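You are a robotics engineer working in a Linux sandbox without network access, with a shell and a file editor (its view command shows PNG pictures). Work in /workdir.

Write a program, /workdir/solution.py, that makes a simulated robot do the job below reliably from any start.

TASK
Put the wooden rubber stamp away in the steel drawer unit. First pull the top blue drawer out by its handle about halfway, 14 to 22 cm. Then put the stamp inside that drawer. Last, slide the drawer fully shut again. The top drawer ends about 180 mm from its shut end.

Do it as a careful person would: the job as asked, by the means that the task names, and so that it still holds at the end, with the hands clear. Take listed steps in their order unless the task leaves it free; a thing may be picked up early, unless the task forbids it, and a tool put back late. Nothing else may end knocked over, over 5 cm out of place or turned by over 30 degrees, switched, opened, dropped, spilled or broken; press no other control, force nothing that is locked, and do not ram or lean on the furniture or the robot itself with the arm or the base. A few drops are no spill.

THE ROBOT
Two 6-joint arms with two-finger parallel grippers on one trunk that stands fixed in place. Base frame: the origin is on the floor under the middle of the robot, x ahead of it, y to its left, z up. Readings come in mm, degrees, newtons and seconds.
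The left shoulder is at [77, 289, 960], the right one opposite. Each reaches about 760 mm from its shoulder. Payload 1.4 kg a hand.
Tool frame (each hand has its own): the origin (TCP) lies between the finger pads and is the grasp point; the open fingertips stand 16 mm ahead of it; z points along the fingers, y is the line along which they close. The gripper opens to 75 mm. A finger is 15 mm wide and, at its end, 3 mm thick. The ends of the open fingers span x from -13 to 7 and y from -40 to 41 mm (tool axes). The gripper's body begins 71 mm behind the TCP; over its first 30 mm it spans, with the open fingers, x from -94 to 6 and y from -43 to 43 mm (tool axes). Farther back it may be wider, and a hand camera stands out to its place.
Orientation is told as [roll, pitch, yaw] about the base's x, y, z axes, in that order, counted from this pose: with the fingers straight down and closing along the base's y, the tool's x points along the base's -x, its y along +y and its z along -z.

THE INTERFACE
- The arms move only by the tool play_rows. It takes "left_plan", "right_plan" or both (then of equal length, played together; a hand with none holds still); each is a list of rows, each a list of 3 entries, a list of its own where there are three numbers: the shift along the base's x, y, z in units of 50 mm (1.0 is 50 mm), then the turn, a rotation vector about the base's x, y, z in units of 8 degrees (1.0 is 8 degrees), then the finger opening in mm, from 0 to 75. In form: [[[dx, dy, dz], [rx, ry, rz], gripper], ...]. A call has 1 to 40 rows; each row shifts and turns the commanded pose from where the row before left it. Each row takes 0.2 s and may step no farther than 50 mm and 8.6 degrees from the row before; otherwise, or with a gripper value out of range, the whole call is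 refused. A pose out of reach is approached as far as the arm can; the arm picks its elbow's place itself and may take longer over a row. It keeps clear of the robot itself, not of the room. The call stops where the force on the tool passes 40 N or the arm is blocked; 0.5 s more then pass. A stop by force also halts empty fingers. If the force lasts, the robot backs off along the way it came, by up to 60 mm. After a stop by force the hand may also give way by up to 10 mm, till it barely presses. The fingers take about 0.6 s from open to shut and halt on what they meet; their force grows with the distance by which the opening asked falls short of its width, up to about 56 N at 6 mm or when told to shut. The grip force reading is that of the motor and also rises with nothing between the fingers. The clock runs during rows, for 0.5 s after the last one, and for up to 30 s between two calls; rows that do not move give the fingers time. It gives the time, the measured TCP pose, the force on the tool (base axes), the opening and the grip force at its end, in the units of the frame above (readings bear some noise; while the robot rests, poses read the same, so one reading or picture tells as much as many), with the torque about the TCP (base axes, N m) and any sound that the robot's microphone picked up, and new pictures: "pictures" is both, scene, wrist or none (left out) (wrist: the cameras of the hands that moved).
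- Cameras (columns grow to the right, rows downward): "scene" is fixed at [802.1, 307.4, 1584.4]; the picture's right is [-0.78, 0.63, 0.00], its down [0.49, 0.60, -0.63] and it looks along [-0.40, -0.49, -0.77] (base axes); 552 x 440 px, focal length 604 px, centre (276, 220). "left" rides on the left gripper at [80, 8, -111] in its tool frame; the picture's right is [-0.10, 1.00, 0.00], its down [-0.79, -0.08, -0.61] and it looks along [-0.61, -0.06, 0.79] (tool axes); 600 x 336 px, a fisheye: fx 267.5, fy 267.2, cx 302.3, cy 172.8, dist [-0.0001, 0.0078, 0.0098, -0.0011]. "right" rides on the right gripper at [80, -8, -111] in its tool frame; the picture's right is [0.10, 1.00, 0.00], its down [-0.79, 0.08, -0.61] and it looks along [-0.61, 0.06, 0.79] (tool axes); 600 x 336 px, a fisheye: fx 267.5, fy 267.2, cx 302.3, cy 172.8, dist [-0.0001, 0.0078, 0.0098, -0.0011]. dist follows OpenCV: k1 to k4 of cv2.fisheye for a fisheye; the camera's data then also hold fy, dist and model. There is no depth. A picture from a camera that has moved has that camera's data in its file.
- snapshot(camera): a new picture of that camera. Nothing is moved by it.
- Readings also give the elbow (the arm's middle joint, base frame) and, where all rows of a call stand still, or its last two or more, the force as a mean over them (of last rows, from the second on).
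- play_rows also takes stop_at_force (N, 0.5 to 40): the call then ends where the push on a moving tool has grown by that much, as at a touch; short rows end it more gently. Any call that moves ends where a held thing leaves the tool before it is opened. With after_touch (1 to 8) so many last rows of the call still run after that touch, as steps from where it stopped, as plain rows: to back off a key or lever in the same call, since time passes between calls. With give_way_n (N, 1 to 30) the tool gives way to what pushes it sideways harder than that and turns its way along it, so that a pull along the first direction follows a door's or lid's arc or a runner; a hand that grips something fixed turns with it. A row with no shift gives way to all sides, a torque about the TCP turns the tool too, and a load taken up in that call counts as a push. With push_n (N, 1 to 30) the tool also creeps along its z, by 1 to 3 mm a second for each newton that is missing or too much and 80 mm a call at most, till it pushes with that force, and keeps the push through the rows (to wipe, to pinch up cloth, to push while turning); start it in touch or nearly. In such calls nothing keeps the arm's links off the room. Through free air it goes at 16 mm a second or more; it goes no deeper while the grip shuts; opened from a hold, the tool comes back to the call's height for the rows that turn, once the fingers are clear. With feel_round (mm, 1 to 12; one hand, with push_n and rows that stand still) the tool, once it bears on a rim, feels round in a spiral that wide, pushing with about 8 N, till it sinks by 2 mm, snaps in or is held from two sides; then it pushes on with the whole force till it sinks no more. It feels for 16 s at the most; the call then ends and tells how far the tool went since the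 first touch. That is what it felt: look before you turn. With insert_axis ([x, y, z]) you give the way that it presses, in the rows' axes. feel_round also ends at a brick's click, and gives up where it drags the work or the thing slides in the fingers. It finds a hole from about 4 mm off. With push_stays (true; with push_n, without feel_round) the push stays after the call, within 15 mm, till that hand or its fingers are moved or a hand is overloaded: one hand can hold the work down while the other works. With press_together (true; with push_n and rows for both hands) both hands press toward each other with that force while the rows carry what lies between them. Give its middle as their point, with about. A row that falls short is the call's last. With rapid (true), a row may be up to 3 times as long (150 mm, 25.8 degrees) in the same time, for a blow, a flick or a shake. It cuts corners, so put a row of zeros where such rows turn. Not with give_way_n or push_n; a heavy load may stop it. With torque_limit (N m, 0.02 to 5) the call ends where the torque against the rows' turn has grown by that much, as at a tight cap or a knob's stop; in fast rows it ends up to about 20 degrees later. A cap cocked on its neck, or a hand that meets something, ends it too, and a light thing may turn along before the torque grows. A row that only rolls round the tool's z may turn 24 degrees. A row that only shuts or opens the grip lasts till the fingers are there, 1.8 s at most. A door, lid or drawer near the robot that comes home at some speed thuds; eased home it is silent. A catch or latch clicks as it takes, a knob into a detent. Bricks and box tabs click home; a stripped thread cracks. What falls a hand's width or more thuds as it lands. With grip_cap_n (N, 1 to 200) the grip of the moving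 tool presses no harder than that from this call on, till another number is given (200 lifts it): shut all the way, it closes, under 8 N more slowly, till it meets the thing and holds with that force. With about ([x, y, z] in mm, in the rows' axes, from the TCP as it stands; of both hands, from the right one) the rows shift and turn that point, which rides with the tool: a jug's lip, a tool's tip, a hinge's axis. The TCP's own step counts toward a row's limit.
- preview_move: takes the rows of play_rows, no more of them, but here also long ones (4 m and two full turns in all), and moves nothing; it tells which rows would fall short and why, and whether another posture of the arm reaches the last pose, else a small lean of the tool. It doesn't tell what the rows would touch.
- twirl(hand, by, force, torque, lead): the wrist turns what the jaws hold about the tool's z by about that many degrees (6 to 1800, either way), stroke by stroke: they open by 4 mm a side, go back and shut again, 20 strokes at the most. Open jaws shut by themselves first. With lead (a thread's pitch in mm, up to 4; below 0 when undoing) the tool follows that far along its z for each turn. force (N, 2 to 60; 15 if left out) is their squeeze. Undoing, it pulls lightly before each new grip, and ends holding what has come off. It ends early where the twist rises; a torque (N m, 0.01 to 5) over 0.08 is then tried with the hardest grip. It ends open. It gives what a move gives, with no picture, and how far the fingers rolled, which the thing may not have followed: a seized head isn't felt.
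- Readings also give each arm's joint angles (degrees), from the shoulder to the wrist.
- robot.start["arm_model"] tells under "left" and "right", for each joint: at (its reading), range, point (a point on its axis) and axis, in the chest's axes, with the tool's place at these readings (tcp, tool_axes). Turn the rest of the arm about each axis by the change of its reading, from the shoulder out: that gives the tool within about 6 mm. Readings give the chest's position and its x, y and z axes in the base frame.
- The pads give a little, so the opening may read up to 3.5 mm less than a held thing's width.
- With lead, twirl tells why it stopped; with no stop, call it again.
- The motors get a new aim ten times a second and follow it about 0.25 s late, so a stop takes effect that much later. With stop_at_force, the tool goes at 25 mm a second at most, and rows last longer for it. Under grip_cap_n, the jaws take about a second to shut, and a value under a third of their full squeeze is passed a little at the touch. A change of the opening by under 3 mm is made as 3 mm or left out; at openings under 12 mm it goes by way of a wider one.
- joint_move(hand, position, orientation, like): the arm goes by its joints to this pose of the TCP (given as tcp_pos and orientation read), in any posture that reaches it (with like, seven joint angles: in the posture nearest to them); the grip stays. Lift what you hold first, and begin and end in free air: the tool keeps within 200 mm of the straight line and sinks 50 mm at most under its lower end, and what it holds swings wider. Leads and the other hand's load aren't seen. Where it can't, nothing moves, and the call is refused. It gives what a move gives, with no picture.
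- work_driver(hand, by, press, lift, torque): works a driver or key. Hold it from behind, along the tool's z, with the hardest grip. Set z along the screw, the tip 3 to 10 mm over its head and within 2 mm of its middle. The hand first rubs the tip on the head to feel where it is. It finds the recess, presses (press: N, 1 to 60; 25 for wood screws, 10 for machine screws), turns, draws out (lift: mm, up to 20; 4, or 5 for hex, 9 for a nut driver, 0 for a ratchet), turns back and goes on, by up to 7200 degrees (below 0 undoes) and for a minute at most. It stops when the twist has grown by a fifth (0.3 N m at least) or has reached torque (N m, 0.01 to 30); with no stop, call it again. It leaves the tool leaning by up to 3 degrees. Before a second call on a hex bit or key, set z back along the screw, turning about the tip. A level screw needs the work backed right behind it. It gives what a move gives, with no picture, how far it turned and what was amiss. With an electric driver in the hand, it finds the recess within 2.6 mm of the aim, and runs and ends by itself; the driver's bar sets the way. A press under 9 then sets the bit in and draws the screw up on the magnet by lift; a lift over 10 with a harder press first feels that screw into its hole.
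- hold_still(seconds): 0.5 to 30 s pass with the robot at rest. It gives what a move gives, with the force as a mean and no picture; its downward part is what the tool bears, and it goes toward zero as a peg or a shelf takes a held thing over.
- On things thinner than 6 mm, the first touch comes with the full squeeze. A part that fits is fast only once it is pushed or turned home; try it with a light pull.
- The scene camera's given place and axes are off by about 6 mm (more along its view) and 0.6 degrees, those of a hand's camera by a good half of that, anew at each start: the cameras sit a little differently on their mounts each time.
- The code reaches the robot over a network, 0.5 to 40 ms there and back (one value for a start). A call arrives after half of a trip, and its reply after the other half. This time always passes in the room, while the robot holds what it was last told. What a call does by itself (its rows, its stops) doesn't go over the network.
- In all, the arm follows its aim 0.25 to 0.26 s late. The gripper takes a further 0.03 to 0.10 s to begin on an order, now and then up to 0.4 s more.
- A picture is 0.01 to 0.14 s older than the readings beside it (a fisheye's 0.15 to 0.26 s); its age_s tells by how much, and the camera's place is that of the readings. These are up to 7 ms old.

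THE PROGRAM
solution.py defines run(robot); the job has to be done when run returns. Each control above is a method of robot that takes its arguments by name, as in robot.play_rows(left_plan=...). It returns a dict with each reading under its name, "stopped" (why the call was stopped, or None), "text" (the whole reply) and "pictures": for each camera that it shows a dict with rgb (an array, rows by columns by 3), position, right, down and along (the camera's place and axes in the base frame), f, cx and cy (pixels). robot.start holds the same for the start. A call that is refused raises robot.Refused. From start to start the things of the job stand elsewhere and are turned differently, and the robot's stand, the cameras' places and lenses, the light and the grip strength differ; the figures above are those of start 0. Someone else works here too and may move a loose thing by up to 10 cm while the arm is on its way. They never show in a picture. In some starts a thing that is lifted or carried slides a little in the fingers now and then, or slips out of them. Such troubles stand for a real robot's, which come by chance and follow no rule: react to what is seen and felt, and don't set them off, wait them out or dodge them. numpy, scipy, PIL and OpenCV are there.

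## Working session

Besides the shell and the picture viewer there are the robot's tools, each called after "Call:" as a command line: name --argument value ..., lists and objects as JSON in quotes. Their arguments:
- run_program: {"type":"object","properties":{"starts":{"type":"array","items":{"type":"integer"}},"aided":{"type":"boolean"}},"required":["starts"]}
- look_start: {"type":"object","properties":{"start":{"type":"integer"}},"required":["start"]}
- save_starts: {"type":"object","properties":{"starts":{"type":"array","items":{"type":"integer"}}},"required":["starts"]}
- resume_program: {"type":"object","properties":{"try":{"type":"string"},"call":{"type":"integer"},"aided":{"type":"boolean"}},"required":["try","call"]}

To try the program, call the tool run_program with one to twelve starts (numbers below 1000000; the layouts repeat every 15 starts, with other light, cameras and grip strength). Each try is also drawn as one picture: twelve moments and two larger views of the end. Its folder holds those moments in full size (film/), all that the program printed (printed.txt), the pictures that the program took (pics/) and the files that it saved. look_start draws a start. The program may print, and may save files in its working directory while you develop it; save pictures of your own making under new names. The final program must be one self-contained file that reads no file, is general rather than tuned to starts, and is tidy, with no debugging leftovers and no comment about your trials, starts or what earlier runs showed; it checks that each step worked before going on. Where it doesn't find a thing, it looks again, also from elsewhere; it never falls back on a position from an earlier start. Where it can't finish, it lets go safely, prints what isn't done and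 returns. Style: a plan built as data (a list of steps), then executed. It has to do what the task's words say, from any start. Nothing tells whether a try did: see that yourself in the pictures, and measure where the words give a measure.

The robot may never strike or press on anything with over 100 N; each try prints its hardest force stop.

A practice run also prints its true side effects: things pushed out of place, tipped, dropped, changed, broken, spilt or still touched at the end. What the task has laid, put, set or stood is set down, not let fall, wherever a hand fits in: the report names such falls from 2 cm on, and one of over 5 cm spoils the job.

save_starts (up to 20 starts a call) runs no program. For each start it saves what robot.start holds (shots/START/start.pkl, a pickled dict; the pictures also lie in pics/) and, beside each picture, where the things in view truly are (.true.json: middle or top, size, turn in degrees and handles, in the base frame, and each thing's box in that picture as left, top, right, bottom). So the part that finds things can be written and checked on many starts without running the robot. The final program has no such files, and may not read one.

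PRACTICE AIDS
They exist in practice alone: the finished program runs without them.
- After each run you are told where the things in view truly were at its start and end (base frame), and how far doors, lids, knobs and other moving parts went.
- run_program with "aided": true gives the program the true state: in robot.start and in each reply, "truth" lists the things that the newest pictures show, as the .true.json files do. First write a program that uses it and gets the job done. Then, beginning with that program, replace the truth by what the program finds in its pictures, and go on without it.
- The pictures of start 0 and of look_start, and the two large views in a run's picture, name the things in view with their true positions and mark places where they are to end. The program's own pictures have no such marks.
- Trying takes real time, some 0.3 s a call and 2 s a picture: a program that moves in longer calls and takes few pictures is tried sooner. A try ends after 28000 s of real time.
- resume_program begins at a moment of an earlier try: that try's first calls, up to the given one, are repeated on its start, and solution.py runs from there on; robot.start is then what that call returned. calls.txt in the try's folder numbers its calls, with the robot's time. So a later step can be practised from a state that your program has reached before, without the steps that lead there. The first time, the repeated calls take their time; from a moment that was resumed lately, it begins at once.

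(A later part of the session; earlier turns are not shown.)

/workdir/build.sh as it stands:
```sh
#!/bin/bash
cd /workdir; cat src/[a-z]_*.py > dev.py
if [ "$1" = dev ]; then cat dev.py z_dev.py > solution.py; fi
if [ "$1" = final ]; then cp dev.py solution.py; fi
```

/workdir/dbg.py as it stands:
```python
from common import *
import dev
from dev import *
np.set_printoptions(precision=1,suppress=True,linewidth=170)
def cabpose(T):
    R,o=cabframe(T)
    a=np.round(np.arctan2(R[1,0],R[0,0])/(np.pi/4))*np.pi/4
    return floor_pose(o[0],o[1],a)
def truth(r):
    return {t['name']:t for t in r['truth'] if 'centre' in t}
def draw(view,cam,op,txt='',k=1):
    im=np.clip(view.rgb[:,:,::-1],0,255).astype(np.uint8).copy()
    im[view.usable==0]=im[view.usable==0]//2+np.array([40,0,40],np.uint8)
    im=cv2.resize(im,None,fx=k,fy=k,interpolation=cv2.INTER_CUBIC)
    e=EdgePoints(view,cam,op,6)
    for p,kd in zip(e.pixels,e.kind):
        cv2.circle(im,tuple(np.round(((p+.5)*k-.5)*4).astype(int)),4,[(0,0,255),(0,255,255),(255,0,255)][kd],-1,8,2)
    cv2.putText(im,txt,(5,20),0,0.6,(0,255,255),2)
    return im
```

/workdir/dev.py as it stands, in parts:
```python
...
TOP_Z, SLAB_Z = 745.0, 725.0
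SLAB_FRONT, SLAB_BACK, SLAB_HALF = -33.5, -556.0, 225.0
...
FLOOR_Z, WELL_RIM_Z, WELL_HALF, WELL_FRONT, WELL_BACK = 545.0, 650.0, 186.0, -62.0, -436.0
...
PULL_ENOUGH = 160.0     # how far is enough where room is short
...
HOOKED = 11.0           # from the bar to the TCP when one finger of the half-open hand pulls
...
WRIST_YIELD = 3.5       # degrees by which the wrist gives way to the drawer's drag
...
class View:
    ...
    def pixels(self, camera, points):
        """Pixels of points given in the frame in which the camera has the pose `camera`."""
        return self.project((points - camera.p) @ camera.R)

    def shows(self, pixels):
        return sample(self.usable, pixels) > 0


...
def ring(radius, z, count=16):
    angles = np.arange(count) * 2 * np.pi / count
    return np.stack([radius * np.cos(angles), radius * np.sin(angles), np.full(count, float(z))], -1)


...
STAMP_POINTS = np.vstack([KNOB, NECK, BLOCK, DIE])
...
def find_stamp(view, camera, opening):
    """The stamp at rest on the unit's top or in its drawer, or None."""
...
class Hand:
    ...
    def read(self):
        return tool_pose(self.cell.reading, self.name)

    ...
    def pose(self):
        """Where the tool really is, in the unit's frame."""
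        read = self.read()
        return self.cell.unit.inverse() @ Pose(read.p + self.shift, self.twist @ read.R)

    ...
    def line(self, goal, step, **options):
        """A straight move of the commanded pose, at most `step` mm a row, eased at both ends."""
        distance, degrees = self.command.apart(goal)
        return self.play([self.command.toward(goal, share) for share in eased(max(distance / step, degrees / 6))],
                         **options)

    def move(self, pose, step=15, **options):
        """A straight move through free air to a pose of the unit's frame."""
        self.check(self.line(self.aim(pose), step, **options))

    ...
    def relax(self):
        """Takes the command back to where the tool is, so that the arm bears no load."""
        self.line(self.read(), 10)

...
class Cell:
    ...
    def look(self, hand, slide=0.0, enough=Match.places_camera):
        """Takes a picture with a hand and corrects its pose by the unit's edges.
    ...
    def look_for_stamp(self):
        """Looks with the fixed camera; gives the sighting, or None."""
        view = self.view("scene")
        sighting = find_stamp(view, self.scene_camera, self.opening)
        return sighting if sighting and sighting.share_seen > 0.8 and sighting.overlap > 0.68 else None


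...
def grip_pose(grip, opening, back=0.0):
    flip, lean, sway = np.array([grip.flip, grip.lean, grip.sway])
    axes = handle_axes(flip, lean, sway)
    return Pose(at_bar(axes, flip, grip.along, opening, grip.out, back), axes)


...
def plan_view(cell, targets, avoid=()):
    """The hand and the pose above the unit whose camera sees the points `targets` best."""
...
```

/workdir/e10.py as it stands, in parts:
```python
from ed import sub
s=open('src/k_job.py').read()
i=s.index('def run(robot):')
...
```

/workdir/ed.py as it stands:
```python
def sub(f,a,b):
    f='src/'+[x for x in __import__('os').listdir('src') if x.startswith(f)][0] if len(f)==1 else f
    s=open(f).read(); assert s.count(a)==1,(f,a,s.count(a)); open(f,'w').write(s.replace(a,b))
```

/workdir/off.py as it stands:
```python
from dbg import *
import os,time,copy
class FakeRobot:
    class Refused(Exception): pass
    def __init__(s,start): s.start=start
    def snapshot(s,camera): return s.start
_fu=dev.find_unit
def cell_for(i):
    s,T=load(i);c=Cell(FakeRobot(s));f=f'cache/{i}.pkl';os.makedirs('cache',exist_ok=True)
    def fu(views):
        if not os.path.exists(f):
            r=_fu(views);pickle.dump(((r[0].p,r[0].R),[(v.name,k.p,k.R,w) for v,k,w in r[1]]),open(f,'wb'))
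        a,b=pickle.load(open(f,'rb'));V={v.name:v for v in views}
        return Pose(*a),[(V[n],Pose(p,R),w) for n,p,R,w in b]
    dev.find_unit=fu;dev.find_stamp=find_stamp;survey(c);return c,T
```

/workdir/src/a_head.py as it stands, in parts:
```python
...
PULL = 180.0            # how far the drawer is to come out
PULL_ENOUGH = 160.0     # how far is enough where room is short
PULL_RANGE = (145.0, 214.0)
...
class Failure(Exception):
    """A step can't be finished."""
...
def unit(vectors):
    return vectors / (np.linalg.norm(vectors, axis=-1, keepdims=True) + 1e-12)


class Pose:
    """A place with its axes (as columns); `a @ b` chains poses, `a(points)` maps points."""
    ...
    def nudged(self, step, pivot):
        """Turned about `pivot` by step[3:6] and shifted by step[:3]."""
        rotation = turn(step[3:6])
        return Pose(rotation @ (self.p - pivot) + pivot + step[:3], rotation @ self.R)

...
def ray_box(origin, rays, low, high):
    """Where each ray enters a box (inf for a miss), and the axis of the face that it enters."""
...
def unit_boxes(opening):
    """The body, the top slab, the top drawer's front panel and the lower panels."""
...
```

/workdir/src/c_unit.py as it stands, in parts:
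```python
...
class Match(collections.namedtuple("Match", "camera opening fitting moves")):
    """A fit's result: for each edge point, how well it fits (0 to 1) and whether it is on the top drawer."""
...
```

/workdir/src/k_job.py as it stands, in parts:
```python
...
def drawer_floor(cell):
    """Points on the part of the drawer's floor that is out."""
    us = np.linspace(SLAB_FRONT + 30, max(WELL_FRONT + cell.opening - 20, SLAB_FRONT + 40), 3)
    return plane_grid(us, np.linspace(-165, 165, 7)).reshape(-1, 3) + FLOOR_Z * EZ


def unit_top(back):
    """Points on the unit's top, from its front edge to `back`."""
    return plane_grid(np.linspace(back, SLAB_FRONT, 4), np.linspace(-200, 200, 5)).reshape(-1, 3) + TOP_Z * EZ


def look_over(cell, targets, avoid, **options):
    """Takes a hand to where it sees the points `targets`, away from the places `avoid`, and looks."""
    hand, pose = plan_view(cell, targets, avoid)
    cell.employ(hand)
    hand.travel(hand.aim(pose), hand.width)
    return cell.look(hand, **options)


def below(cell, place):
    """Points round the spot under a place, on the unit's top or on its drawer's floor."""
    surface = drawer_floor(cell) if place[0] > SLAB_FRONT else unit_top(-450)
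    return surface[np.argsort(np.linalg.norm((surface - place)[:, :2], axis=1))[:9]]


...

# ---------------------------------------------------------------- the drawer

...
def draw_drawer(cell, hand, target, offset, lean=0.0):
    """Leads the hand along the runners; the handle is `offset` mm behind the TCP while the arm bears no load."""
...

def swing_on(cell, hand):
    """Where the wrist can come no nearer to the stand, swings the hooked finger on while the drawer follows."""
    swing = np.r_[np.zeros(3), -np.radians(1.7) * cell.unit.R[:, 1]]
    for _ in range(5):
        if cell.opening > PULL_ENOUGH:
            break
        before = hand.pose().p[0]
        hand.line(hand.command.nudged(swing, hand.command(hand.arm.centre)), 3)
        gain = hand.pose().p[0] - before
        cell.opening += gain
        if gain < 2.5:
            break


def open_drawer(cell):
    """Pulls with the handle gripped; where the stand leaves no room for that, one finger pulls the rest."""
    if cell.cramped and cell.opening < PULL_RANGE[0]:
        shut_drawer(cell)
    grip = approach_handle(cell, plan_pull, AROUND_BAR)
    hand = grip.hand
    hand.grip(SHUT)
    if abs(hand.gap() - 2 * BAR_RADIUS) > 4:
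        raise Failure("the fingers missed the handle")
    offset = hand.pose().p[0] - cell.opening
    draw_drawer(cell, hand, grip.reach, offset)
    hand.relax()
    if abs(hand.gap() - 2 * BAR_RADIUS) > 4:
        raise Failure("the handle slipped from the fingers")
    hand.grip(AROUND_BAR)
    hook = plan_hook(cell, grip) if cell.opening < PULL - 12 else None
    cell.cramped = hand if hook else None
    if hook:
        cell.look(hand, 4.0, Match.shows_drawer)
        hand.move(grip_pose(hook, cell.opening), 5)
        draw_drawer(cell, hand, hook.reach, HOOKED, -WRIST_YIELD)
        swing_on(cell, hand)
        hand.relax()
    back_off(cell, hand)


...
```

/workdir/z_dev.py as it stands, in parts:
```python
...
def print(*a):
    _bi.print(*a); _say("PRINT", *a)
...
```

```bash
cd /workdir && cat > e13.py <<'EOF'
from ed import sub
s=open('src/k_job.py').read()
i=s.index('def swing_on(');j=s.index('def open_drawer(')
s=s[:i]+'''def swing(cell, hand, degrees):
    """Swings the fingers about the wrist, outward for degrees above 0; gives how far they went."""
    before, step = hand.pose().p[0], np.r_[np.zeros(3), -np.radians(degrees) * cell.unit.R[:, 1]]
    hand.line(hand.command.nudged(step, hand.command(hand.arm.centre)), 3)
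    return hand.pose().p[0] - before


def hook_drawer(cell, hook):
    """Pulls with one finger; where the wrist can come no nearer to the stand, the finger swings on."""
    hand = hook.hand
    cell.look(hand, 4.0, Match.shows_drawer)
    hand.move(grip_pose(hook, cell.opening), 5)
    draw_drawer(cell, hand, hook.reach, HOOKED, -WRIST_YIELD)
    for _ in range(5):
        gain = swing(cell, hand, 1.7) if cell.opening < PULL_ENOUGH else 0.0
        cell.opening += gain
        if gain < 2.5:
            break
    hand.relax()
    swing(cell, hand, -1.7)


'''+s[j:]
i=s.index('def below(');j=s.index('# ---------------------------------------------------------------- the drawer')
s=s[:i]+'''def around(place):
    """Points round a place, just over the unit's top or its drawer's floor."""
    level = FLOOR_Z if place[0] > SLAB_FRONT else TOP_Z
    return place * (1, 1, 0) + np.vstack([ring(radius, level + 35, 6) for radius in (20, 45, 90)])


def locate_stamp(cell, near):
    """Finds the stamp with the fixed camera, or else with a hand: first at the place `near`, then in others."""
    cell.stamp, places, glimpse = cell.look_for_stamp(), [], None
    for area in (around(near), unit_top(-330), drawer_floor(cell), unit_top(-450), drawer_floor(cell), unit_top(-250)):
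        if cell.stamp:
            return
        view, camera, _ = look_over(cell, around(glimpse.pose.p) if glimpse else area, places)
        places.append(camera.p)
        sighting = find_stamp(view, camera, cell.opening)
        cell.stamp = sighting if sighting and (glimpse or sighting.share_seen > 0.6) else None
        glimpse = sighting
    if not cell.stamp:
        raise Failure("the stamp isn't seen on the unit or in its drawer")


'''+s[j:]
open('src/k_job.py','w').write(s)
sub('k','''        cell.look(hand, 4.0, Match.shows_drawer)
        hand.move(grip_pose(hook, cell.opening), 5)
        draw_drawer(cell, hand, hook.reach, HOOKED, -WRIST_YIELD)
        swing_on(cell, hand)
        hand.relax()
''','''        hook_drawer(cell, hook)
''')
sub('a','PULL_ENOUGH = 160.0 ','PULL_ENOUGH = 154.0 ')
EOF
python e13.py && ./build.sh dev && awk 'length>120{print FILENAME": "FNR": "$0}' src/*.py; cat > q31.py <<'EOF'
from off import *
rng=np.random.default_rng(0)
for i in range(15):
    c=cell_for(i)[0];c.opening=170.;res=[]
    c.worker=c.hands[i%2]
    for k in range(6):
        p=np.array([rng.uniform(-200,-70),rng.uniform(-170,170),807]) if k<4 else np.array([rng.uniform(10,70),rng.uniform(-140,140),607])
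        try: h,pose=plan_view(c,around(p))
        except Failure as e: res.append(str(e));continue
        v=c.lenses[h.name];cam=pose@v.mount;P=Pose(p)(STAMP_POINTS)
        hid=np.any([ray_box(cam.p,P-cam.p,*b)[0]<1 for b in unit_boxes(c.opening)[1:3]],0)
        res.append((round(float((v.shows(v.pixels(cam,P))&~hid).mean()),2),int(np.linalg.norm(cam.p-p))))
    print(i,res)
EOF
OMP_NUM_THREADS=1 python q31.py; cat sim2.py
```

```text
0 [(1.0, 327), (1.0, 326), (1.0, 327), (1.0, 327), (1.0, 367), (1.0, 367)]
1 [(1.0, 222), (1.0, 296), (1.0, 290), (1.0, 296), (1.0, 412), (1.0, 366)]
2 [(1.0, 222), (1.0, 297), (1.0, 291), (1.0, 222), (1.0, 378), (1.0, 367)]
3 [(1.0, 221), (1.0, 221), (1.0, 221), (1.0, 221), (1.0, 367), (1.0, 387)]
4 [(1.0, 267), (1.0, 221), (1.0, 290), (1.0, 221), (1.0, 388), (1.0, 406)]
5 [(1.0, 326), (1.0, 290), (1.0, 290), (1.0, 267), (1.0, 405), (1.0, 366)]
6 [(1.0, 258), (1.0, 222), (1.0, 258), (1.0, 222), (1.0, 367), (1.0, 367)]
7 [(1.0, 221), (1.0, 221), (1.0, 221), (1.0, 221), (1.0, 377), (1.0, 387)]
8 [(1.0, 267), (1.0, 326), (1.0, 297), (1.0, 326), (1.0, 367), (1.0, 367)]
9 [(1.0, 221), (1.0, 326), (1.0, 257), (1.0, 221), (1.0, 405), (1.0, 405)]
10 [(1.0, 291), (1.0, 222), (1.0, 327), (1.0, 222), (1.0, 367), (1.0, 367)]
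11 [(1.0, 221), (1.0, 267), (1.0, 199), (1.0, 267), (1.0, 352), (1.0, 366)]
12 [(1.0, 326), (1.0, 259), (1.0, 326), (1.0, 297), (1.0, 367), (1.0, 367)]
13 [(1.0, 290), (1.0, 326), (1.0, 290), (1.0, 221), (1.0, 387), (1.0, 366)]
14 [(1.0, 327), (1.0, 221), (1.0, 326), (1.0, 327), (1.0, 405), (1.0, 388)]
from sim import *
rng=np.random.default_rng(int(sys.argv[1]));mode=sys.argv[2]
for n in range(int(sys.argv[3])):
    i=int(rng.integers(15));c,T=cell_for(i);B=c.clutter.boxes()
    while True:
        m=rng.normal(size=2);m*=rng.uniform(40,100)/np.linalg.norm(m);p=c.stamp.pose.p+(*m,0)
        if p[0]<SLAB_FRONT-30 and abs(p[1])<195 and all(box_distance(np.array([p[0],p[1],760]),*b)>25 for b in B): break
    try:
        if mode=='move': simulate(i,m,'standing',int(rng.integers(360)))
        if mode=='lie': simulate(i,m,'on its side',int(rng.integers(360)))
    except Exception as e:
        import traceback;print(i,m,traceback.format_exc()[-600:])
```

```bash
cd /workdir && grep -E "STAMP|FOLLOW|plan_pick|LOOK" runs/016_start300000/trace.txt | cut -c1-170; echo; grep -E "STAMP|FOLLOW|plan_pick" runs/022_start300005/trace.txt | cut -c1-170; cat lk.py
```

```text
  STAMP scene (array([-152.6, -106.4,  784. ]), 'standing', False, 0.92, 1.0) true None 0.8s
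  LOOK 7 True n162 s0.68 m0.78 op 0.0 true None shift [-4.  -0.7 -9. ] twist [-3.7 -1.8 -1.9] 1.5s
  LOOK 10 True n194 s0.80 m0.76 op 0.0 true None shift [ -6.   -3.2 -10.9] twist [-3.8 -1.9 -1.1] 1.0s
  LOOK 13 True n170 s0.68 m0.72 op 0.0 true None shift [-4.3 -3.3 -9.7] twist [-3.5 -2.  -2.2] 1.1s
  LOOK 23 True n95 s0.74 m0.53 op 181.9 true None shift [ 4.6 -7.8 -6.4] twist [-3.6 -0.2 -4.1] 1.2s
  STAMP scene (array([-153.2, -106.4,  783.6]), 'standing', False, 0.92, 1.0) true None 0.6s
  plan_pick ['right', ('z', [-0.09, -0.33, -0.94], 'x', [0.24, 0.91, -0.34])] 0.2s
  LOOK 28 True n51 s0.74 m0.82 op 181.9 true None shift [-9.3 15.5  6. ] twist [4.2 0.8 1.7] 0.9s
  STAMP right (array([-154.7, -110.8,  783.7]), 'standing', False, 0.89, 1.0) true None 0.3s
  LOOK 31 True n35 s0.63 m0.83 op 181.9 true None shift [-10.1  16.9   4.3] twist [4.3 0.9 1.9] 0.7s
  STAMP right (array([-154.8, -104.5,  787.2]), 'standing', False, 0.88, 1.0) true None 0.4s
  LOOK 34 True n26 s0.57 m0.78 op 181.9 true None shift [-11.6  17.5   2.2] twist [3.9 0.7 2.1] 1.0s
  FOLLOW [-155.4 -102.7  787. ] ov 0.91 in tool [-7.   1.  -8.4] tilt 1.6 true None 0.1s
  STAMP scene (array([-143.1,  -88.2,  783.6]), 'standing', False, 0.92, 1.0) true None 0.6s
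  plan_pick ['right', ('z', [-0.09, -0.33, -0.94], 'x', [0.24, 0.91, -0.34])] 0.2s
  LOOK 45 True n47 s0.70 m0.84 op 181.9 true None shift [-7.7 17.1  4.4] twist [3.5 1.  1.8] 0.8s
  STAMP right (array([-144. ,  -90.3,  783.7]), 'standing', False, 0.92, 1.0) true None 0.6s
  LOOK 49 True n42 s0.70 m0.86 op 181.9 true None shift [-8.7 17.4  2.1] twist [3.1 0.8 2. ] 0.8s
  STAMP right (array([-142.8,  -85.1,  785.1]), 'standing', False, 0.9, 1.0) true None 0.3s
  LOOK 52 True n28 s0.59 m0.89 op 181.9 true None shift [-9.9 17.1 -0.9] twist [2.5 0.5 1.9] 0.6s
  FOLLOW [-141.6  -85.5  784.3] ov 0.91 in tool [-3.2  3.2 -4.2] tilt 1.4 true None 0.1s
  LOOK 60 True n51 s0.76 m0.85 op 181.9 true None shift [-7.6 14.8 -4.5] twist [2.  0.3 2.4] 0.5s
  FOLLOW [-134.7  -88.1  806.5] ov 0.93 in tool [-2.5  3.3 -5.9] tilt 2.0 true None 0.0s
  LOOK 63 True n60 s0.64 m0.64 op 181.9 true None shift [-16.4  16.1  -4.6] twist [2.  1.1 2.7] 1.2s
  FOLLOW [ 33.  124.4 809.8] ov 0.86 in tool [-2.6  2.5 -5.9] tilt 2.7 true None 0.0s
  LOOK 67 True n101 s0.85 m0.65 op 181.9 true None shift [-20.   16.2  -2.4] twist [2.5 1.3 3.1] 0.6s
  FOLLOW [ 42.1 120.2 737.5] ov 0.84 in tool [-3.   2.6 -5.3] tilt 1.8 true None 0.0s
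  LOOK 70 True n74 s0.79 m0.63 op 181.9 true None shift [-19.7  13.8  -1.8] twist [2.6 1.9 3. ] 1.0s
  FOLLOW [ 42.4 121.8 663.2] ov 0.82 in tool [-2.8  2.6 -5.1] tilt 2.3 true None 0.0s
  LOOK 84 True n90 s0.81 m0.72 op 181.9 true None shift [-18.7  13.8  -3.5] twist [2.4 1.2 3. ] 0.9s
  STAMP right (array([ 43.2, 117.1, 582.3]), 'standing', True, 0.9, 0.81) true None 0.5s
  LOOK 87 True n91 s0.71 m0.72 op 182.6 true None shift [-27.   14.9  -5.1] twist [2.8 3.4 3.5] 1.5s
  LOOK 91 True n64 s0.63 m0.61 op 181.5 true None shift [-25.2  16.   -6.7] twist [3.2 4.3 3.4] 0.7s
  LOOK 103 True n109 s0.72 m0.69 op 0.4 true None shift [-20.8  15.4  -2.4] twist [4.  1.8 3.4] 2.1s

  STAMP scene (array([-159.7,   16.7,  783.8]), 'standing', False, 0.86, 1.0) true None 0.3s
  STAMP scene (array([-159.6,   16.6,  783.6]), 'standing', False, 0.86, 1.0) true None 0.3s
  plan_pick ['right', ('z', [0.04, -0.13, -0.99], 'x', [0.97, 0.26, 0.0])] 0.3s
  STAMP right (array([-159.2,   16.7,  782.6]), 'standing', False, 0.93, 1.0) true None 0.5s
  STAMP right (array([-160.2,   16.5,  782.7]), 'standing', False, 0.93, 1.0) true None 0.6s
  FOLLOW [-160.2   16.5  782.7] ov 0.93 in tool [-2.1 -0.7 -2.9] tilt 0.0 true None 0.0s
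  FOLLOW [-160.2   17.9  817.7] ov 0.92 in tool [-4.7 -6.  -8.1] tilt 5.3 true None 0.0s
  FOLLOW [ 45.1 133.9 805.2] ov 0.91 in tool [-4.2 -6.3 -8.6] tilt 5.6 true None 0.0s
  FOLLOW [ 43.9 128.2 739.2] ov 0.90 in tool [-4.7 -6.3 -8.1] tilt 5.3 true None 0.0s
  FOLLOW [ 41.9 132.4 656.7] ov 0.89 in tool [-5.7 -6.3 -6.9] tilt 9.1 true None 0.0s
  STAMP right (array([ 42.5, 128.1, 582.5]), 'standing', True, 0.89, 1.0) true None 0.3s
from dbg import *
import sys
def getlog(run): return pickle.load(open(f'runs/{run}/log.pkl','rb'))
def view_at(L,k):
    j=k
    while L[j][0]=='snapshot': j-=1
    return View({**L[j][2],'pictures':L[k][2]['pictures']},L[k][1]['camera'])
def show(run,ks,wood=False):
    L,E=getlog(run);ims=[]
    for k in ks:
        v=view_at(L,k);e=[e for e in E if e[0]=='look' and e[1]==k]
        if e:
            e=e[0];cam=Pose(e[3],e[4]);im=draw(v,cam,e[5],f'{run} {k}')
            for s in E:
                if s[0]=='stamp' and s[1]==k and s[3] is not None:
                    for part in (KNOB,NECK,BLOCK,LABEL):
                        cv2.polylines(im,[cv2.convexHull(v.pixels(cam,Pose(*s[3])(part)).astype(np.int32))],True,(0,255,0),1)
        else: im=np.clip(v.rgb[:,:,::-1],0,255).astype(np.uint8)
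        ims.append(im)
        if wood: ims.append(cv2.cvtColor((wood_share(v)*255).astype(np.uint8),cv2.COLOR_GRAY2BGR))
    return ims
if __name__=='__main__':
    ims=[]
    for a in sys.argv[1:]:
        run,ks=a.split(':');w=ks.endswith('w');ims+=show(run,map(int,ks.rstrip('w').split(',')),w)
    cv2.imwrite('t.png',mont(ims,2 if len(ims)<=8 else 3))
```

```bash
cd /workdir && awk '/LOOK 28/,/LOOK 60/' runs/016_start300000/trace.txt | cut -c1-170; OMP_NUM_THREADS=1 python lk.py 016_start300000:31,34,49,52,60
```

```text
  LOOK 28 True n51 s0.74 m0.82 op 181.9 true None shift [-9.3 15.5  6. ] twist [4.2 0.8 1.7] 0.9s
  STAMP right (array([-154.7, -110.8,  783.7]), 'standing', False, 0.89, 1.0) true None 0.3s
29 r t64.8 at [-149.5  -99.2  834.4] lag [ 0.9 -1.5  6.6] 0.5d F [-1.2 -2.7  1.2] w 66.0 op None  
30 r t65.5 at [-149.6  -99.8  834.3] lag [ 0.7 -2.1  6.5] 0.5d F [-0.6 -0.8  1.6] w 66.0 op None  
  LOOK 31 True n35 s0.63 m0.83 op 181.9 true None shift [-10.1  16.9   4.3] twist [4.3 0.9 1.9] 0.7s
  STAMP right (array([-154.8, -104.5,  787.2]), 'standing', False, 0.88, 1.0) true None 0.4s
32 r t67.9 at [-153.8 -101.   802.1] lag [1.5 0.4 4.2] 0.5d F [4.4 7.8 0.5] w 66.0 op None  
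33 r t68.6 at [-153.8 -101.   802.2] lag [1.5 0.4 4.3] 0.5d F [4.2 8.2 0.6] w 66.0 op None  
  LOOK 34 True n26 s0.57 m0.78 op 181.9 true None shift [-11.6  17.5   2.2] twist [3.9 0.7 2.1] 1.0s
  FOLLOW [-155.4 -102.7  787. ] ov 0.91 in tool [-7.   1.  -8.4] tilt 1.6 true None 0.1s
35 r t70.4 at [-157.  -104.9  804.7] lag [-0.5 -2.   5.2] 0.8d F [ 4.4 10.  -0.4] w 66.0 op None  
36 r t71.1 at [-156.9 -105.2  805.1] lag [-2.2 -3.8  5.7] 0.8d F [-2.1 -2.9  0.7] w 66.0 op None  
37 r t71.8 at [-151.5  -95.4  788.6] lag [  1.7   4.3 -10.5] 1.5d F [-4.  -8.9 -0.7] w 66.0 op None  
38 r t73.0 at [-157.6 -108.9  820. ] lag [-1.2 -1.7  5.3] 0.8d F [ 6.2 11.6 -0.5] w 66.0 op None  
39 r t74.3 at [-158.  -108.   818.1] lag [-1.5 -0.8  3.4] 0.4d F [-1.1 -2.3  1.2] w 0.0 op None  
40 r t75.8 at [-159.7 -109.3  866.7] lag [-1.7 -1.3  6.7] 1.3d F [ 4.5 10.6 -1. ] w 0.0 op None  
  STAMP scene (array([-143.1,  -88.2,  783.6]), 'standing', False, 0.92, 1.0) true None 0.6s
  plan_pick ['right', ('z', [-0.09, -0.33, -0.94], 'x', [0.24, 0.91, -0.34])] 0.2s
  route 2.9s
42 r t82.4 at [-136.3  -63.8  869. ] lag [-0.1 -1.5 -2.4] 0.3d F [ -4.9 -10.1   0.8] w 0.0 op None  
43 r t83.7 at [-138.2  -64.7  872.9] lag [-2.  -2.4  1.5] 0.3d F [-1.7 -3.   0.7] w 66.0 op None  
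44 r t84.4 at [-138.2  -64.7  872.9] lag [-2.  -2.4  1.5] 0.3d F [-0.6 -3.5  0. ] w 66.0 op None  
  LOOK 45 True n47 s0.70 m0.84 op 181.9 true None shift [-7.7 17.1  4.4] twist [3.5 1.  1.8] 0.8s
  STAMP right (array([-144. ,  -90.3,  783.7]), 'standing', False, 0.92, 1.0) true None 0.6s
46 r t87.3 at [-138.2  -72.   837.2] lag [0.4 2.9 3.9] 0.3d F [2.7 6.1 0.3] w 66.0 op None  
47 r t88.0 at [-141.   -79.1  835.4] lag [-0.6  0.1  4. ] 0.7d F [3.8 8.4 0.5] w 66.0 op None  
48 r t88.7 at [-141.2  -79.1  835.6] lag [-0.8  0.   4.2] 0.8d F [3.7 7.5 0. ] w 66.0 op None  
  LOOK 49 True n42 s0.70 m0.86 op 181.9 true None shift [-8.7 17.4  2.1] twist [3.1 0.8 2. ] 0.8s
  STAMP right (array([-142.8,  -85.1,  785.1]), 'standing', False, 0.9, 1.0) true None 0.3s
50 r t91.3 at [-142.7  -84.   805.9] lag [-1.  -0.   7.8] 0.9d F [3.2 6.6 1.3] w 66.0 op None  
51 r t92.0 at [-143.   -83.8  805.4] lag [-1.4  0.2  7.3] 0.8d F [2.6 4.4 1. ] w 66.0 op None  
  LOOK 52 True n28 s0.59 m0.89 op 181.9 true None shift [-9.9 17.1 -0.9] twist [2.5 0.5 1.9] 0.6s
  FOLLOW [-141.6  -85.5  784.3] ov 0.91 in tool [-3.2  3.2 -4.2] tilt 1.4 true None 0.1s
53 r t93.4 at [-142.9  -82.4  799.9] lag [-2.5  2.8  5.3] 0.6d F [ 3.4  7.8 -0.5] w 66.0 op None  
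54 r t94.1 at [-140.6  -86.7  799.9] lag [-1.5  0.7  3.9] 0.8d F [3.9 8.3 0.1] w 66.0 op None  
55 r t95.2 at [-141.1  -86.9  799.8] lag [-2.   0.5  3.8] 0.7d F [0.5 3.9 0.2] w 28.3 op None  
56 r t96.5 at [-138.7  -82.8  811.7] lag [  0.3   4.6 -13.2] 1.5d F [ 0.8  0.1 -2.3] w 28.3 op None  
57 r t97.4 at [-141.9  -89.8  837.5] lag [-0.5  0.8 -1.5] 0.1d F [ 1.2  3.3 -0.8] w 28.3 op None  
58 r t98.1 at [-140.5  -86.   827.2] lag [ 0.3  2.3 -4.7] 1.0d F [-3.5 -6.   0.5] w 28.3 op None  
59 r t98.8 at [-140.4  -86.   827. ] lag [ 0.3  2.3 -4.9] 1.0d F [-2.3 -5.1 -0.9] w 28.3 op None  
  LOOK 60 True n51 s0.76 m0.85 op 181.9 true None shift [-7.6 14.8 -4.5] twist [2.  0.3 2.4] 0.5s
```

View /workdir/t.png

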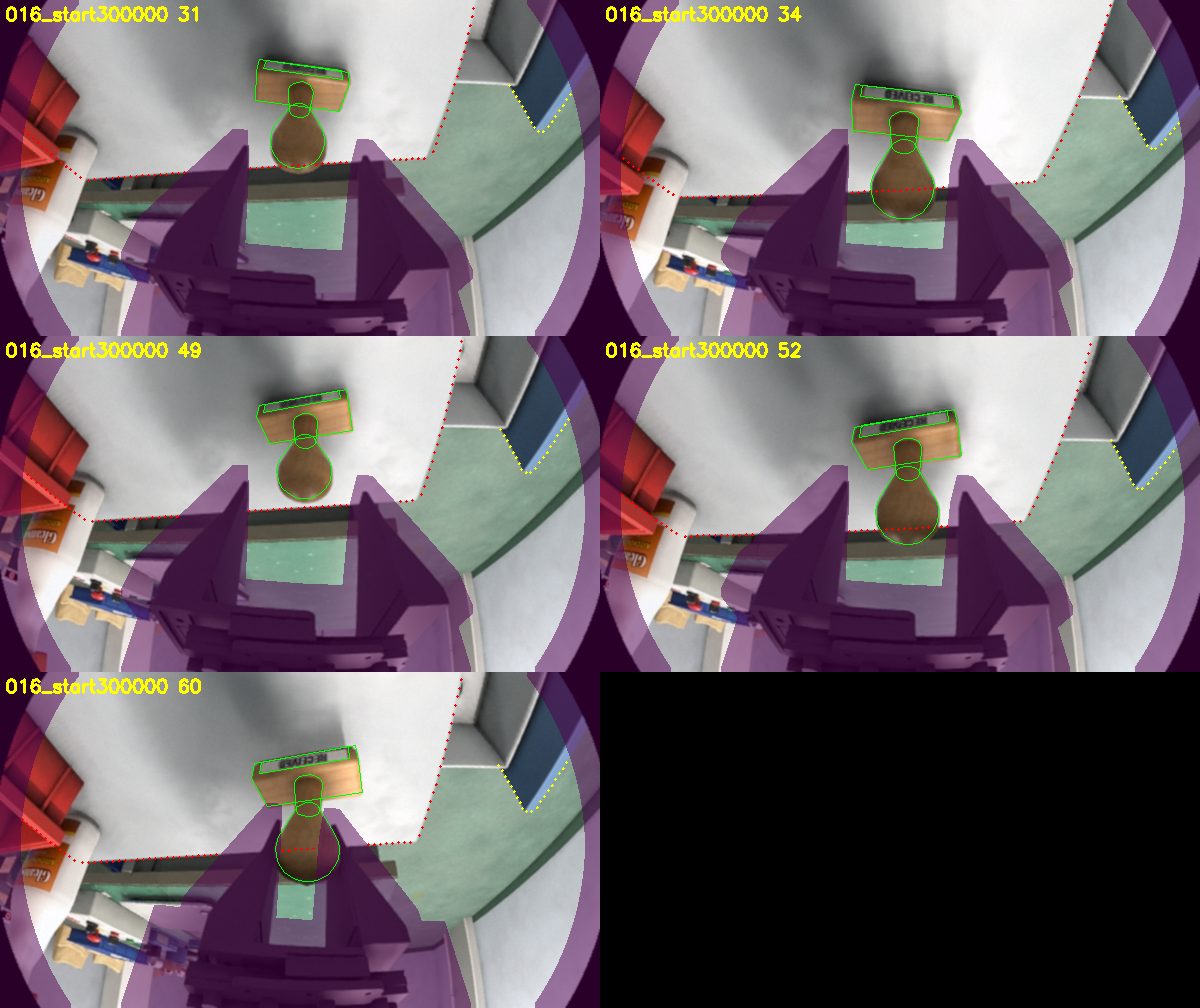

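```bash
cd /workdir && wc -l src/* && cat src/h_hand.py
```

```text
  174 src/a_head.py
   94 src/b_view.py
  205 src/c_unit.py
   88 src/d_search.py
  168 src/e_stamp.py
   81 src/f_clutter.py
  108 src/g_arm.py
  194 src/h_hand.py
   69 src/i_cell.py
  239 src/j_plan.py
  384 src/k_job.py
 1804 total
class Hand:
    """One arm: its commanded pose, how far its readings are off, and its moves."""

    def __init__(self, cell, name):
        self.cell, self.name = cell, name
        self.arm = Arm(cell.reading, name)
        self.command = self.read()
        self.width = float(np.clip(cell.reading[name + "_width"], 0, OPEN))
        self.shift, self.twist = np.zeros(3), np.eye(3)
        self.seen_at = None
        self.held, self.trail = None, []
        self.parked = False

    def read(self):
        return tool_pose(self.cell.reading, self.name)

    def gap(self):
        return self.cell.reading[self.name + "_width"]

    def pose(self):
        """Where the tool really is, in the unit's frame."""
        read = self.read()
        return self.cell.unit.inverse() @ Pose(read.p + self.shift, self.twist @ read.R)

    def as_read(self, places, axes):
        """What the readings would be with the tool at these poses of the unit's frame."""
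        return self.cell.unit(places) - self.shift, self.twist.T @ self.cell.unit.R @ axes

    def aim(self, pose):
        return Pose(*self.as_read(pose.p, pose.R))

    def learn(self, view, camera):
        """Takes the readings' error from the camera's pose in the unit's frame, unless it is too large to be true."""
        real = self.cell.unit @ camera @ view.mount.inverse()
        if np.any(np.greater(real.apart(view.tool), (35, 11))):
            return False
        self.shift, self.twist, self.seen_at = real.p - view.tool.p, real.R @ view.tool.R.T, view.tool
        return True

    def angles(self):
        return self.arm.solve(self.command.p, self.command.R)[0]

    def spheres(self, angles, width):
        """The centres of the arm's spheres as the readings would have them, their real centres, and their radii."""
        places, axes, links, link_radii = self.arm.forward(angles)
        parts, part_radii = gripper_spheres(width, self.held)
        levers = np.concatenate([links - places[..., None, :], np.einsum("...ij,kj->...ki", axes, parts)], -2)
        read = places[..., None, :] + levers
        levers *= 220 / np.maximum(np.linalg.norm(levers, axis=-1, keepdims=True), 220)   # it twists in the wrist
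        real = read + self.shift + levers @ (self.twist - np.eye(3)).T
        return read.astype(np.float32), real.astype(np.float32), np.r_[link_radii, part_radii]

    def margins(self, angles, width, boxes, room=15.0, other=True):
        """For each limit or obstacle and each set of joint angles, the clearance as a share of a comfortable one."""
        read, real, radii = self.spheres(angles, width)
        stand = np.minimum(stand_distance(read), stand_distance(real))
        shares = [self.arm.slack(angles) / 10, ((stand - radii).min(-1) - STAND_GAP) / 12]
        real = self.cell.unit.inverse()(real).astype(np.float32)
        shares += [(box_distance(real, *part) - radii).min(-1) / room for part in boxes]
        if other:
            partner = self.cell.partner(self)
            centres, _, partner_radii = partner.spheres(partner.angles(), partner.width)
            gaps = cdist(read.reshape(-1, 3), centres) - partner_radii
            shares.append(((gaps.min(-1).reshape(read.shape[:-1]) - radii).min(-1) - ARM_GAP) / 20)
        return np.array(shares)

    def pose_margins(self, places, axes, width, boxes, room=15.0):
        """The least margin of each tool pose in the unit's frame, with the other arm taken as out of the way."""
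        places, axes = self.as_read(places, axes)
        angles, slack = self.arm.solve(places, axes)
        margins = np.minimum(slack / 10, 0)
        margins[slack > 0] = self.margins(angles[slack > 0], width, boxes, room, other=False).min(0)
        return margins

    def play(self, poses, width=None, rest=0, **options):
        """Plays commanded poses as rows; gives why the call was stopped, or None."""
        self.width = self.width if width is None else float(width)
        self.parked = False
        way = [self.command, *poses]
        way += way[-1:] * rest
        while len(way) > 1:
            legs = list(zip(way[:40], way[1:]))
            rows = [row(start, end, self.width) for start, end in legs]
            reply = self.cell.reading = self.cell.robot.play_rows(**{self.name + "_plan": rows}, **options)
            if reply["stopped"]:
                self.command = self.read()
                return reply["stopped"]
            short = SHORT_ROW.search(reply["text"])
            if short:
                start, end = legs[int(short[1]) - 1]
                missed = np.array(short.groups("inf")[1:], float) / np.maximum(start.apart(end), 1e-3)
                self.command = end.toward(start, min(missed.max(), 1))
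                return OUT_OF_REACH
            way = way[len(legs):]
            self.command = way[0]
        return None

    def line(self, goal, step, **options):
        """A straight move of the commanded pose, at most `step` mm a row, eased at both ends."""
        distance, degrees = self.command.apart(goal)
        return self.play([self.command.toward(goal, share) for share in eased(max(distance / step, degrees / 6))],
                         **options)

    def move(self, pose, step=15, **options):
        """A straight move through free air to a pose of the unit's frame."""
        self.check(self.line(self.aim(pose), step, **options))

    def trace(self, poses, step):
        """A move along poses of the unit's frame, the first of which is where the hand is."""
        way = [self.command] + [self.aim(pose) for pose in poses[1:]]
        run = np.cumsum([0] + [max(np.divide(a.apart(b), (step, 6))) + 1e-6 for a, b in zip(way, way[1:])])
        marks = np.interp(eased(run[-1]) * run[-1], run, np.arange(len(way)))
        legs = np.minimum(marks.astype(int), len(way) - 2)
        return self.play([way[leg].toward(way[leg + 1], mark - leg) for leg, mark in zip(legs, marks)])

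    def check(self, stopped):
        """After a move through free air: fails if the hand was stopped or is far from its command."""
        distance, degrees = self.read().apart(self.command)
        if stopped or distance > 22 or degrees > 6:
            self.command = self.read()
            raise Failure(f"the {self.name} hand didn't get there ({stopped or 'it fell short'})")

    def settle(self, pose, tolerance):
        """Leads the soft joints on until the readings put the tool at a pose of the unit's frame."""
        goal = self.aim(pose)
        for _ in range(4):
            read = self.read()
            distance, degrees = read.apart(goal)
            if distance < tolerance and degrees < 2:
                return
            lead = self.command.p - read.p - 0.2 * (goal.p - read.p) * (distance < 12)
            lead *= min(1, 11 / (np.linalg.norm(lead) + 1e-9))
            self.check(self.line(Pose(goal.p + lead, goal.R), 14))

    def grip(self, width, **options):
        self.play([], width, rest=2, **options)

    def relax(self):
        """Takes the command back to where the tool is, so that the arm bears no load."""
        self.line(self.read(), 10)

    def route(self, goal, boxes, width):
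        """The corners, in joint space, of a short and clear way to the joint angles `goal`."""
        start, random = self.angles(), np.random.default_rng(0)
        ends = self.margins(np.array([start, goal]), width, boxes, TRANSIT_ROOM).T[..., None, None] - 0.05
        best = start + np.array([[0], [0.2], [0.8], [1]]) * (goal - start)
        shares = np.linspace(0, 1, 14)[:, None]
        for scatter in (0, 5, 12, 25, 40, 15, 8, 4, 2):
            noise = np.radians(scatter) * random.normal(size=(130 if scatter else 1, 4, 6))
            noise[:, 2] = random.choice((0, 0.7), (len(noise), 1)) * noise[:, 1] + 0.7 * noise[:, 2]
            noise[0] = noise[:, 0] = noise[:, 3] = 0
            corners = best + noise * random.choice((0, 1, 1), noise.shape)
            legs = np.diff(corners, axis=1)
            ways = (corners[:, :3, None] + shares * legs[:, :, None]).reshape(len(corners), -1, 6)
            needed = np.minimum(ends[0] + 3 * np.linalg.norm(ways - start, axis=-1),
                                ends[1] + 3 * np.linalg.norm(ways - goal, axis=-1))
            lack = np.maximum(np.minimum(needed, 1) - self.margins(ways, width, boxes, TRANSIT_ROOM), 0).max(0)
            index = (lack.max(1) + lack.mean(1) + 0.12 * np.linalg.norm(legs, axis=-1).sum(1)).argmin()
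            best = corners[index]
            if not scatter and not lack.any():
                break
        if lack[index].max() > 0.5:
            raise Failure(f"no clear way for the {self.name} hand")
        return best

    def travel(self, goal, width):
        """Goes round everything to a pose given as the readings would have it; slowly where room is short."""
        angles, slack = self.arm.solve(goal.p, goal.R)
        if slack < 0:
            raise Failure(f"the {self.name} hand can't reach its goal")
        boxes, narrow = self.cell.obstacles(), min(width, self.width)
        corners = self.route(angles, boxes, narrow)
        dense = np.vstack([np.linspace(a, b, 30, endpoint=False) for a, b in zip(corners, corners[1:])] + [angles])
        places, axes = self.arm.forward(dense)[:2]
        turns = Rotation.from_matrix(axes[1:] @ axes[:-1].transpose(0, 2, 1)).magnitude()
        rows = np.max([np.linalg.norm(np.diff(places, axis=0), axis=1) / 32, np.degrees(turns) / 7,
                       np.degrees(np.abs(np.diff(dense, axis=0))).max(1) / 8], 0)
        care = np.clip(3 - 1.4 * self.margins(dense[1:], narrow, boxes, TRANSIT_ROOM).min(0), 1, 2.5)
        run = np.r_[0, np.cumsum(rows * care + 1e-6)]
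        way = np.stack([np.interp(eased(run[-1]) * run[-1], run, joint) for joint in dense.T], -1)
        self.check(self.play([Pose(*pose) for pose in zip(*self.arm.forward(way)[:2])], narrow))
        if width > narrow + 3:
            self.grip(width)

    def park(self):
        """Goes up and out to its own side."""
        if not self.parked:
            options = np.radians([(np.sign(self.arm.base[1]) * heading, shoulder, elbow, 70, 0, 0) for heading in
                                  (30, 45, 15, 60) for shoulder, elbow in ((0, 95), (-15, 95), (-20, 85))])
            margins = self.margins(options, self.width, self.cell.obstacles(), 40.0).min(0)
            self.travel(Pose(*self.arm.forward(options[np.minimum(margins, 1).argmax()])[:2]), self.width)
            self.parked = True
```

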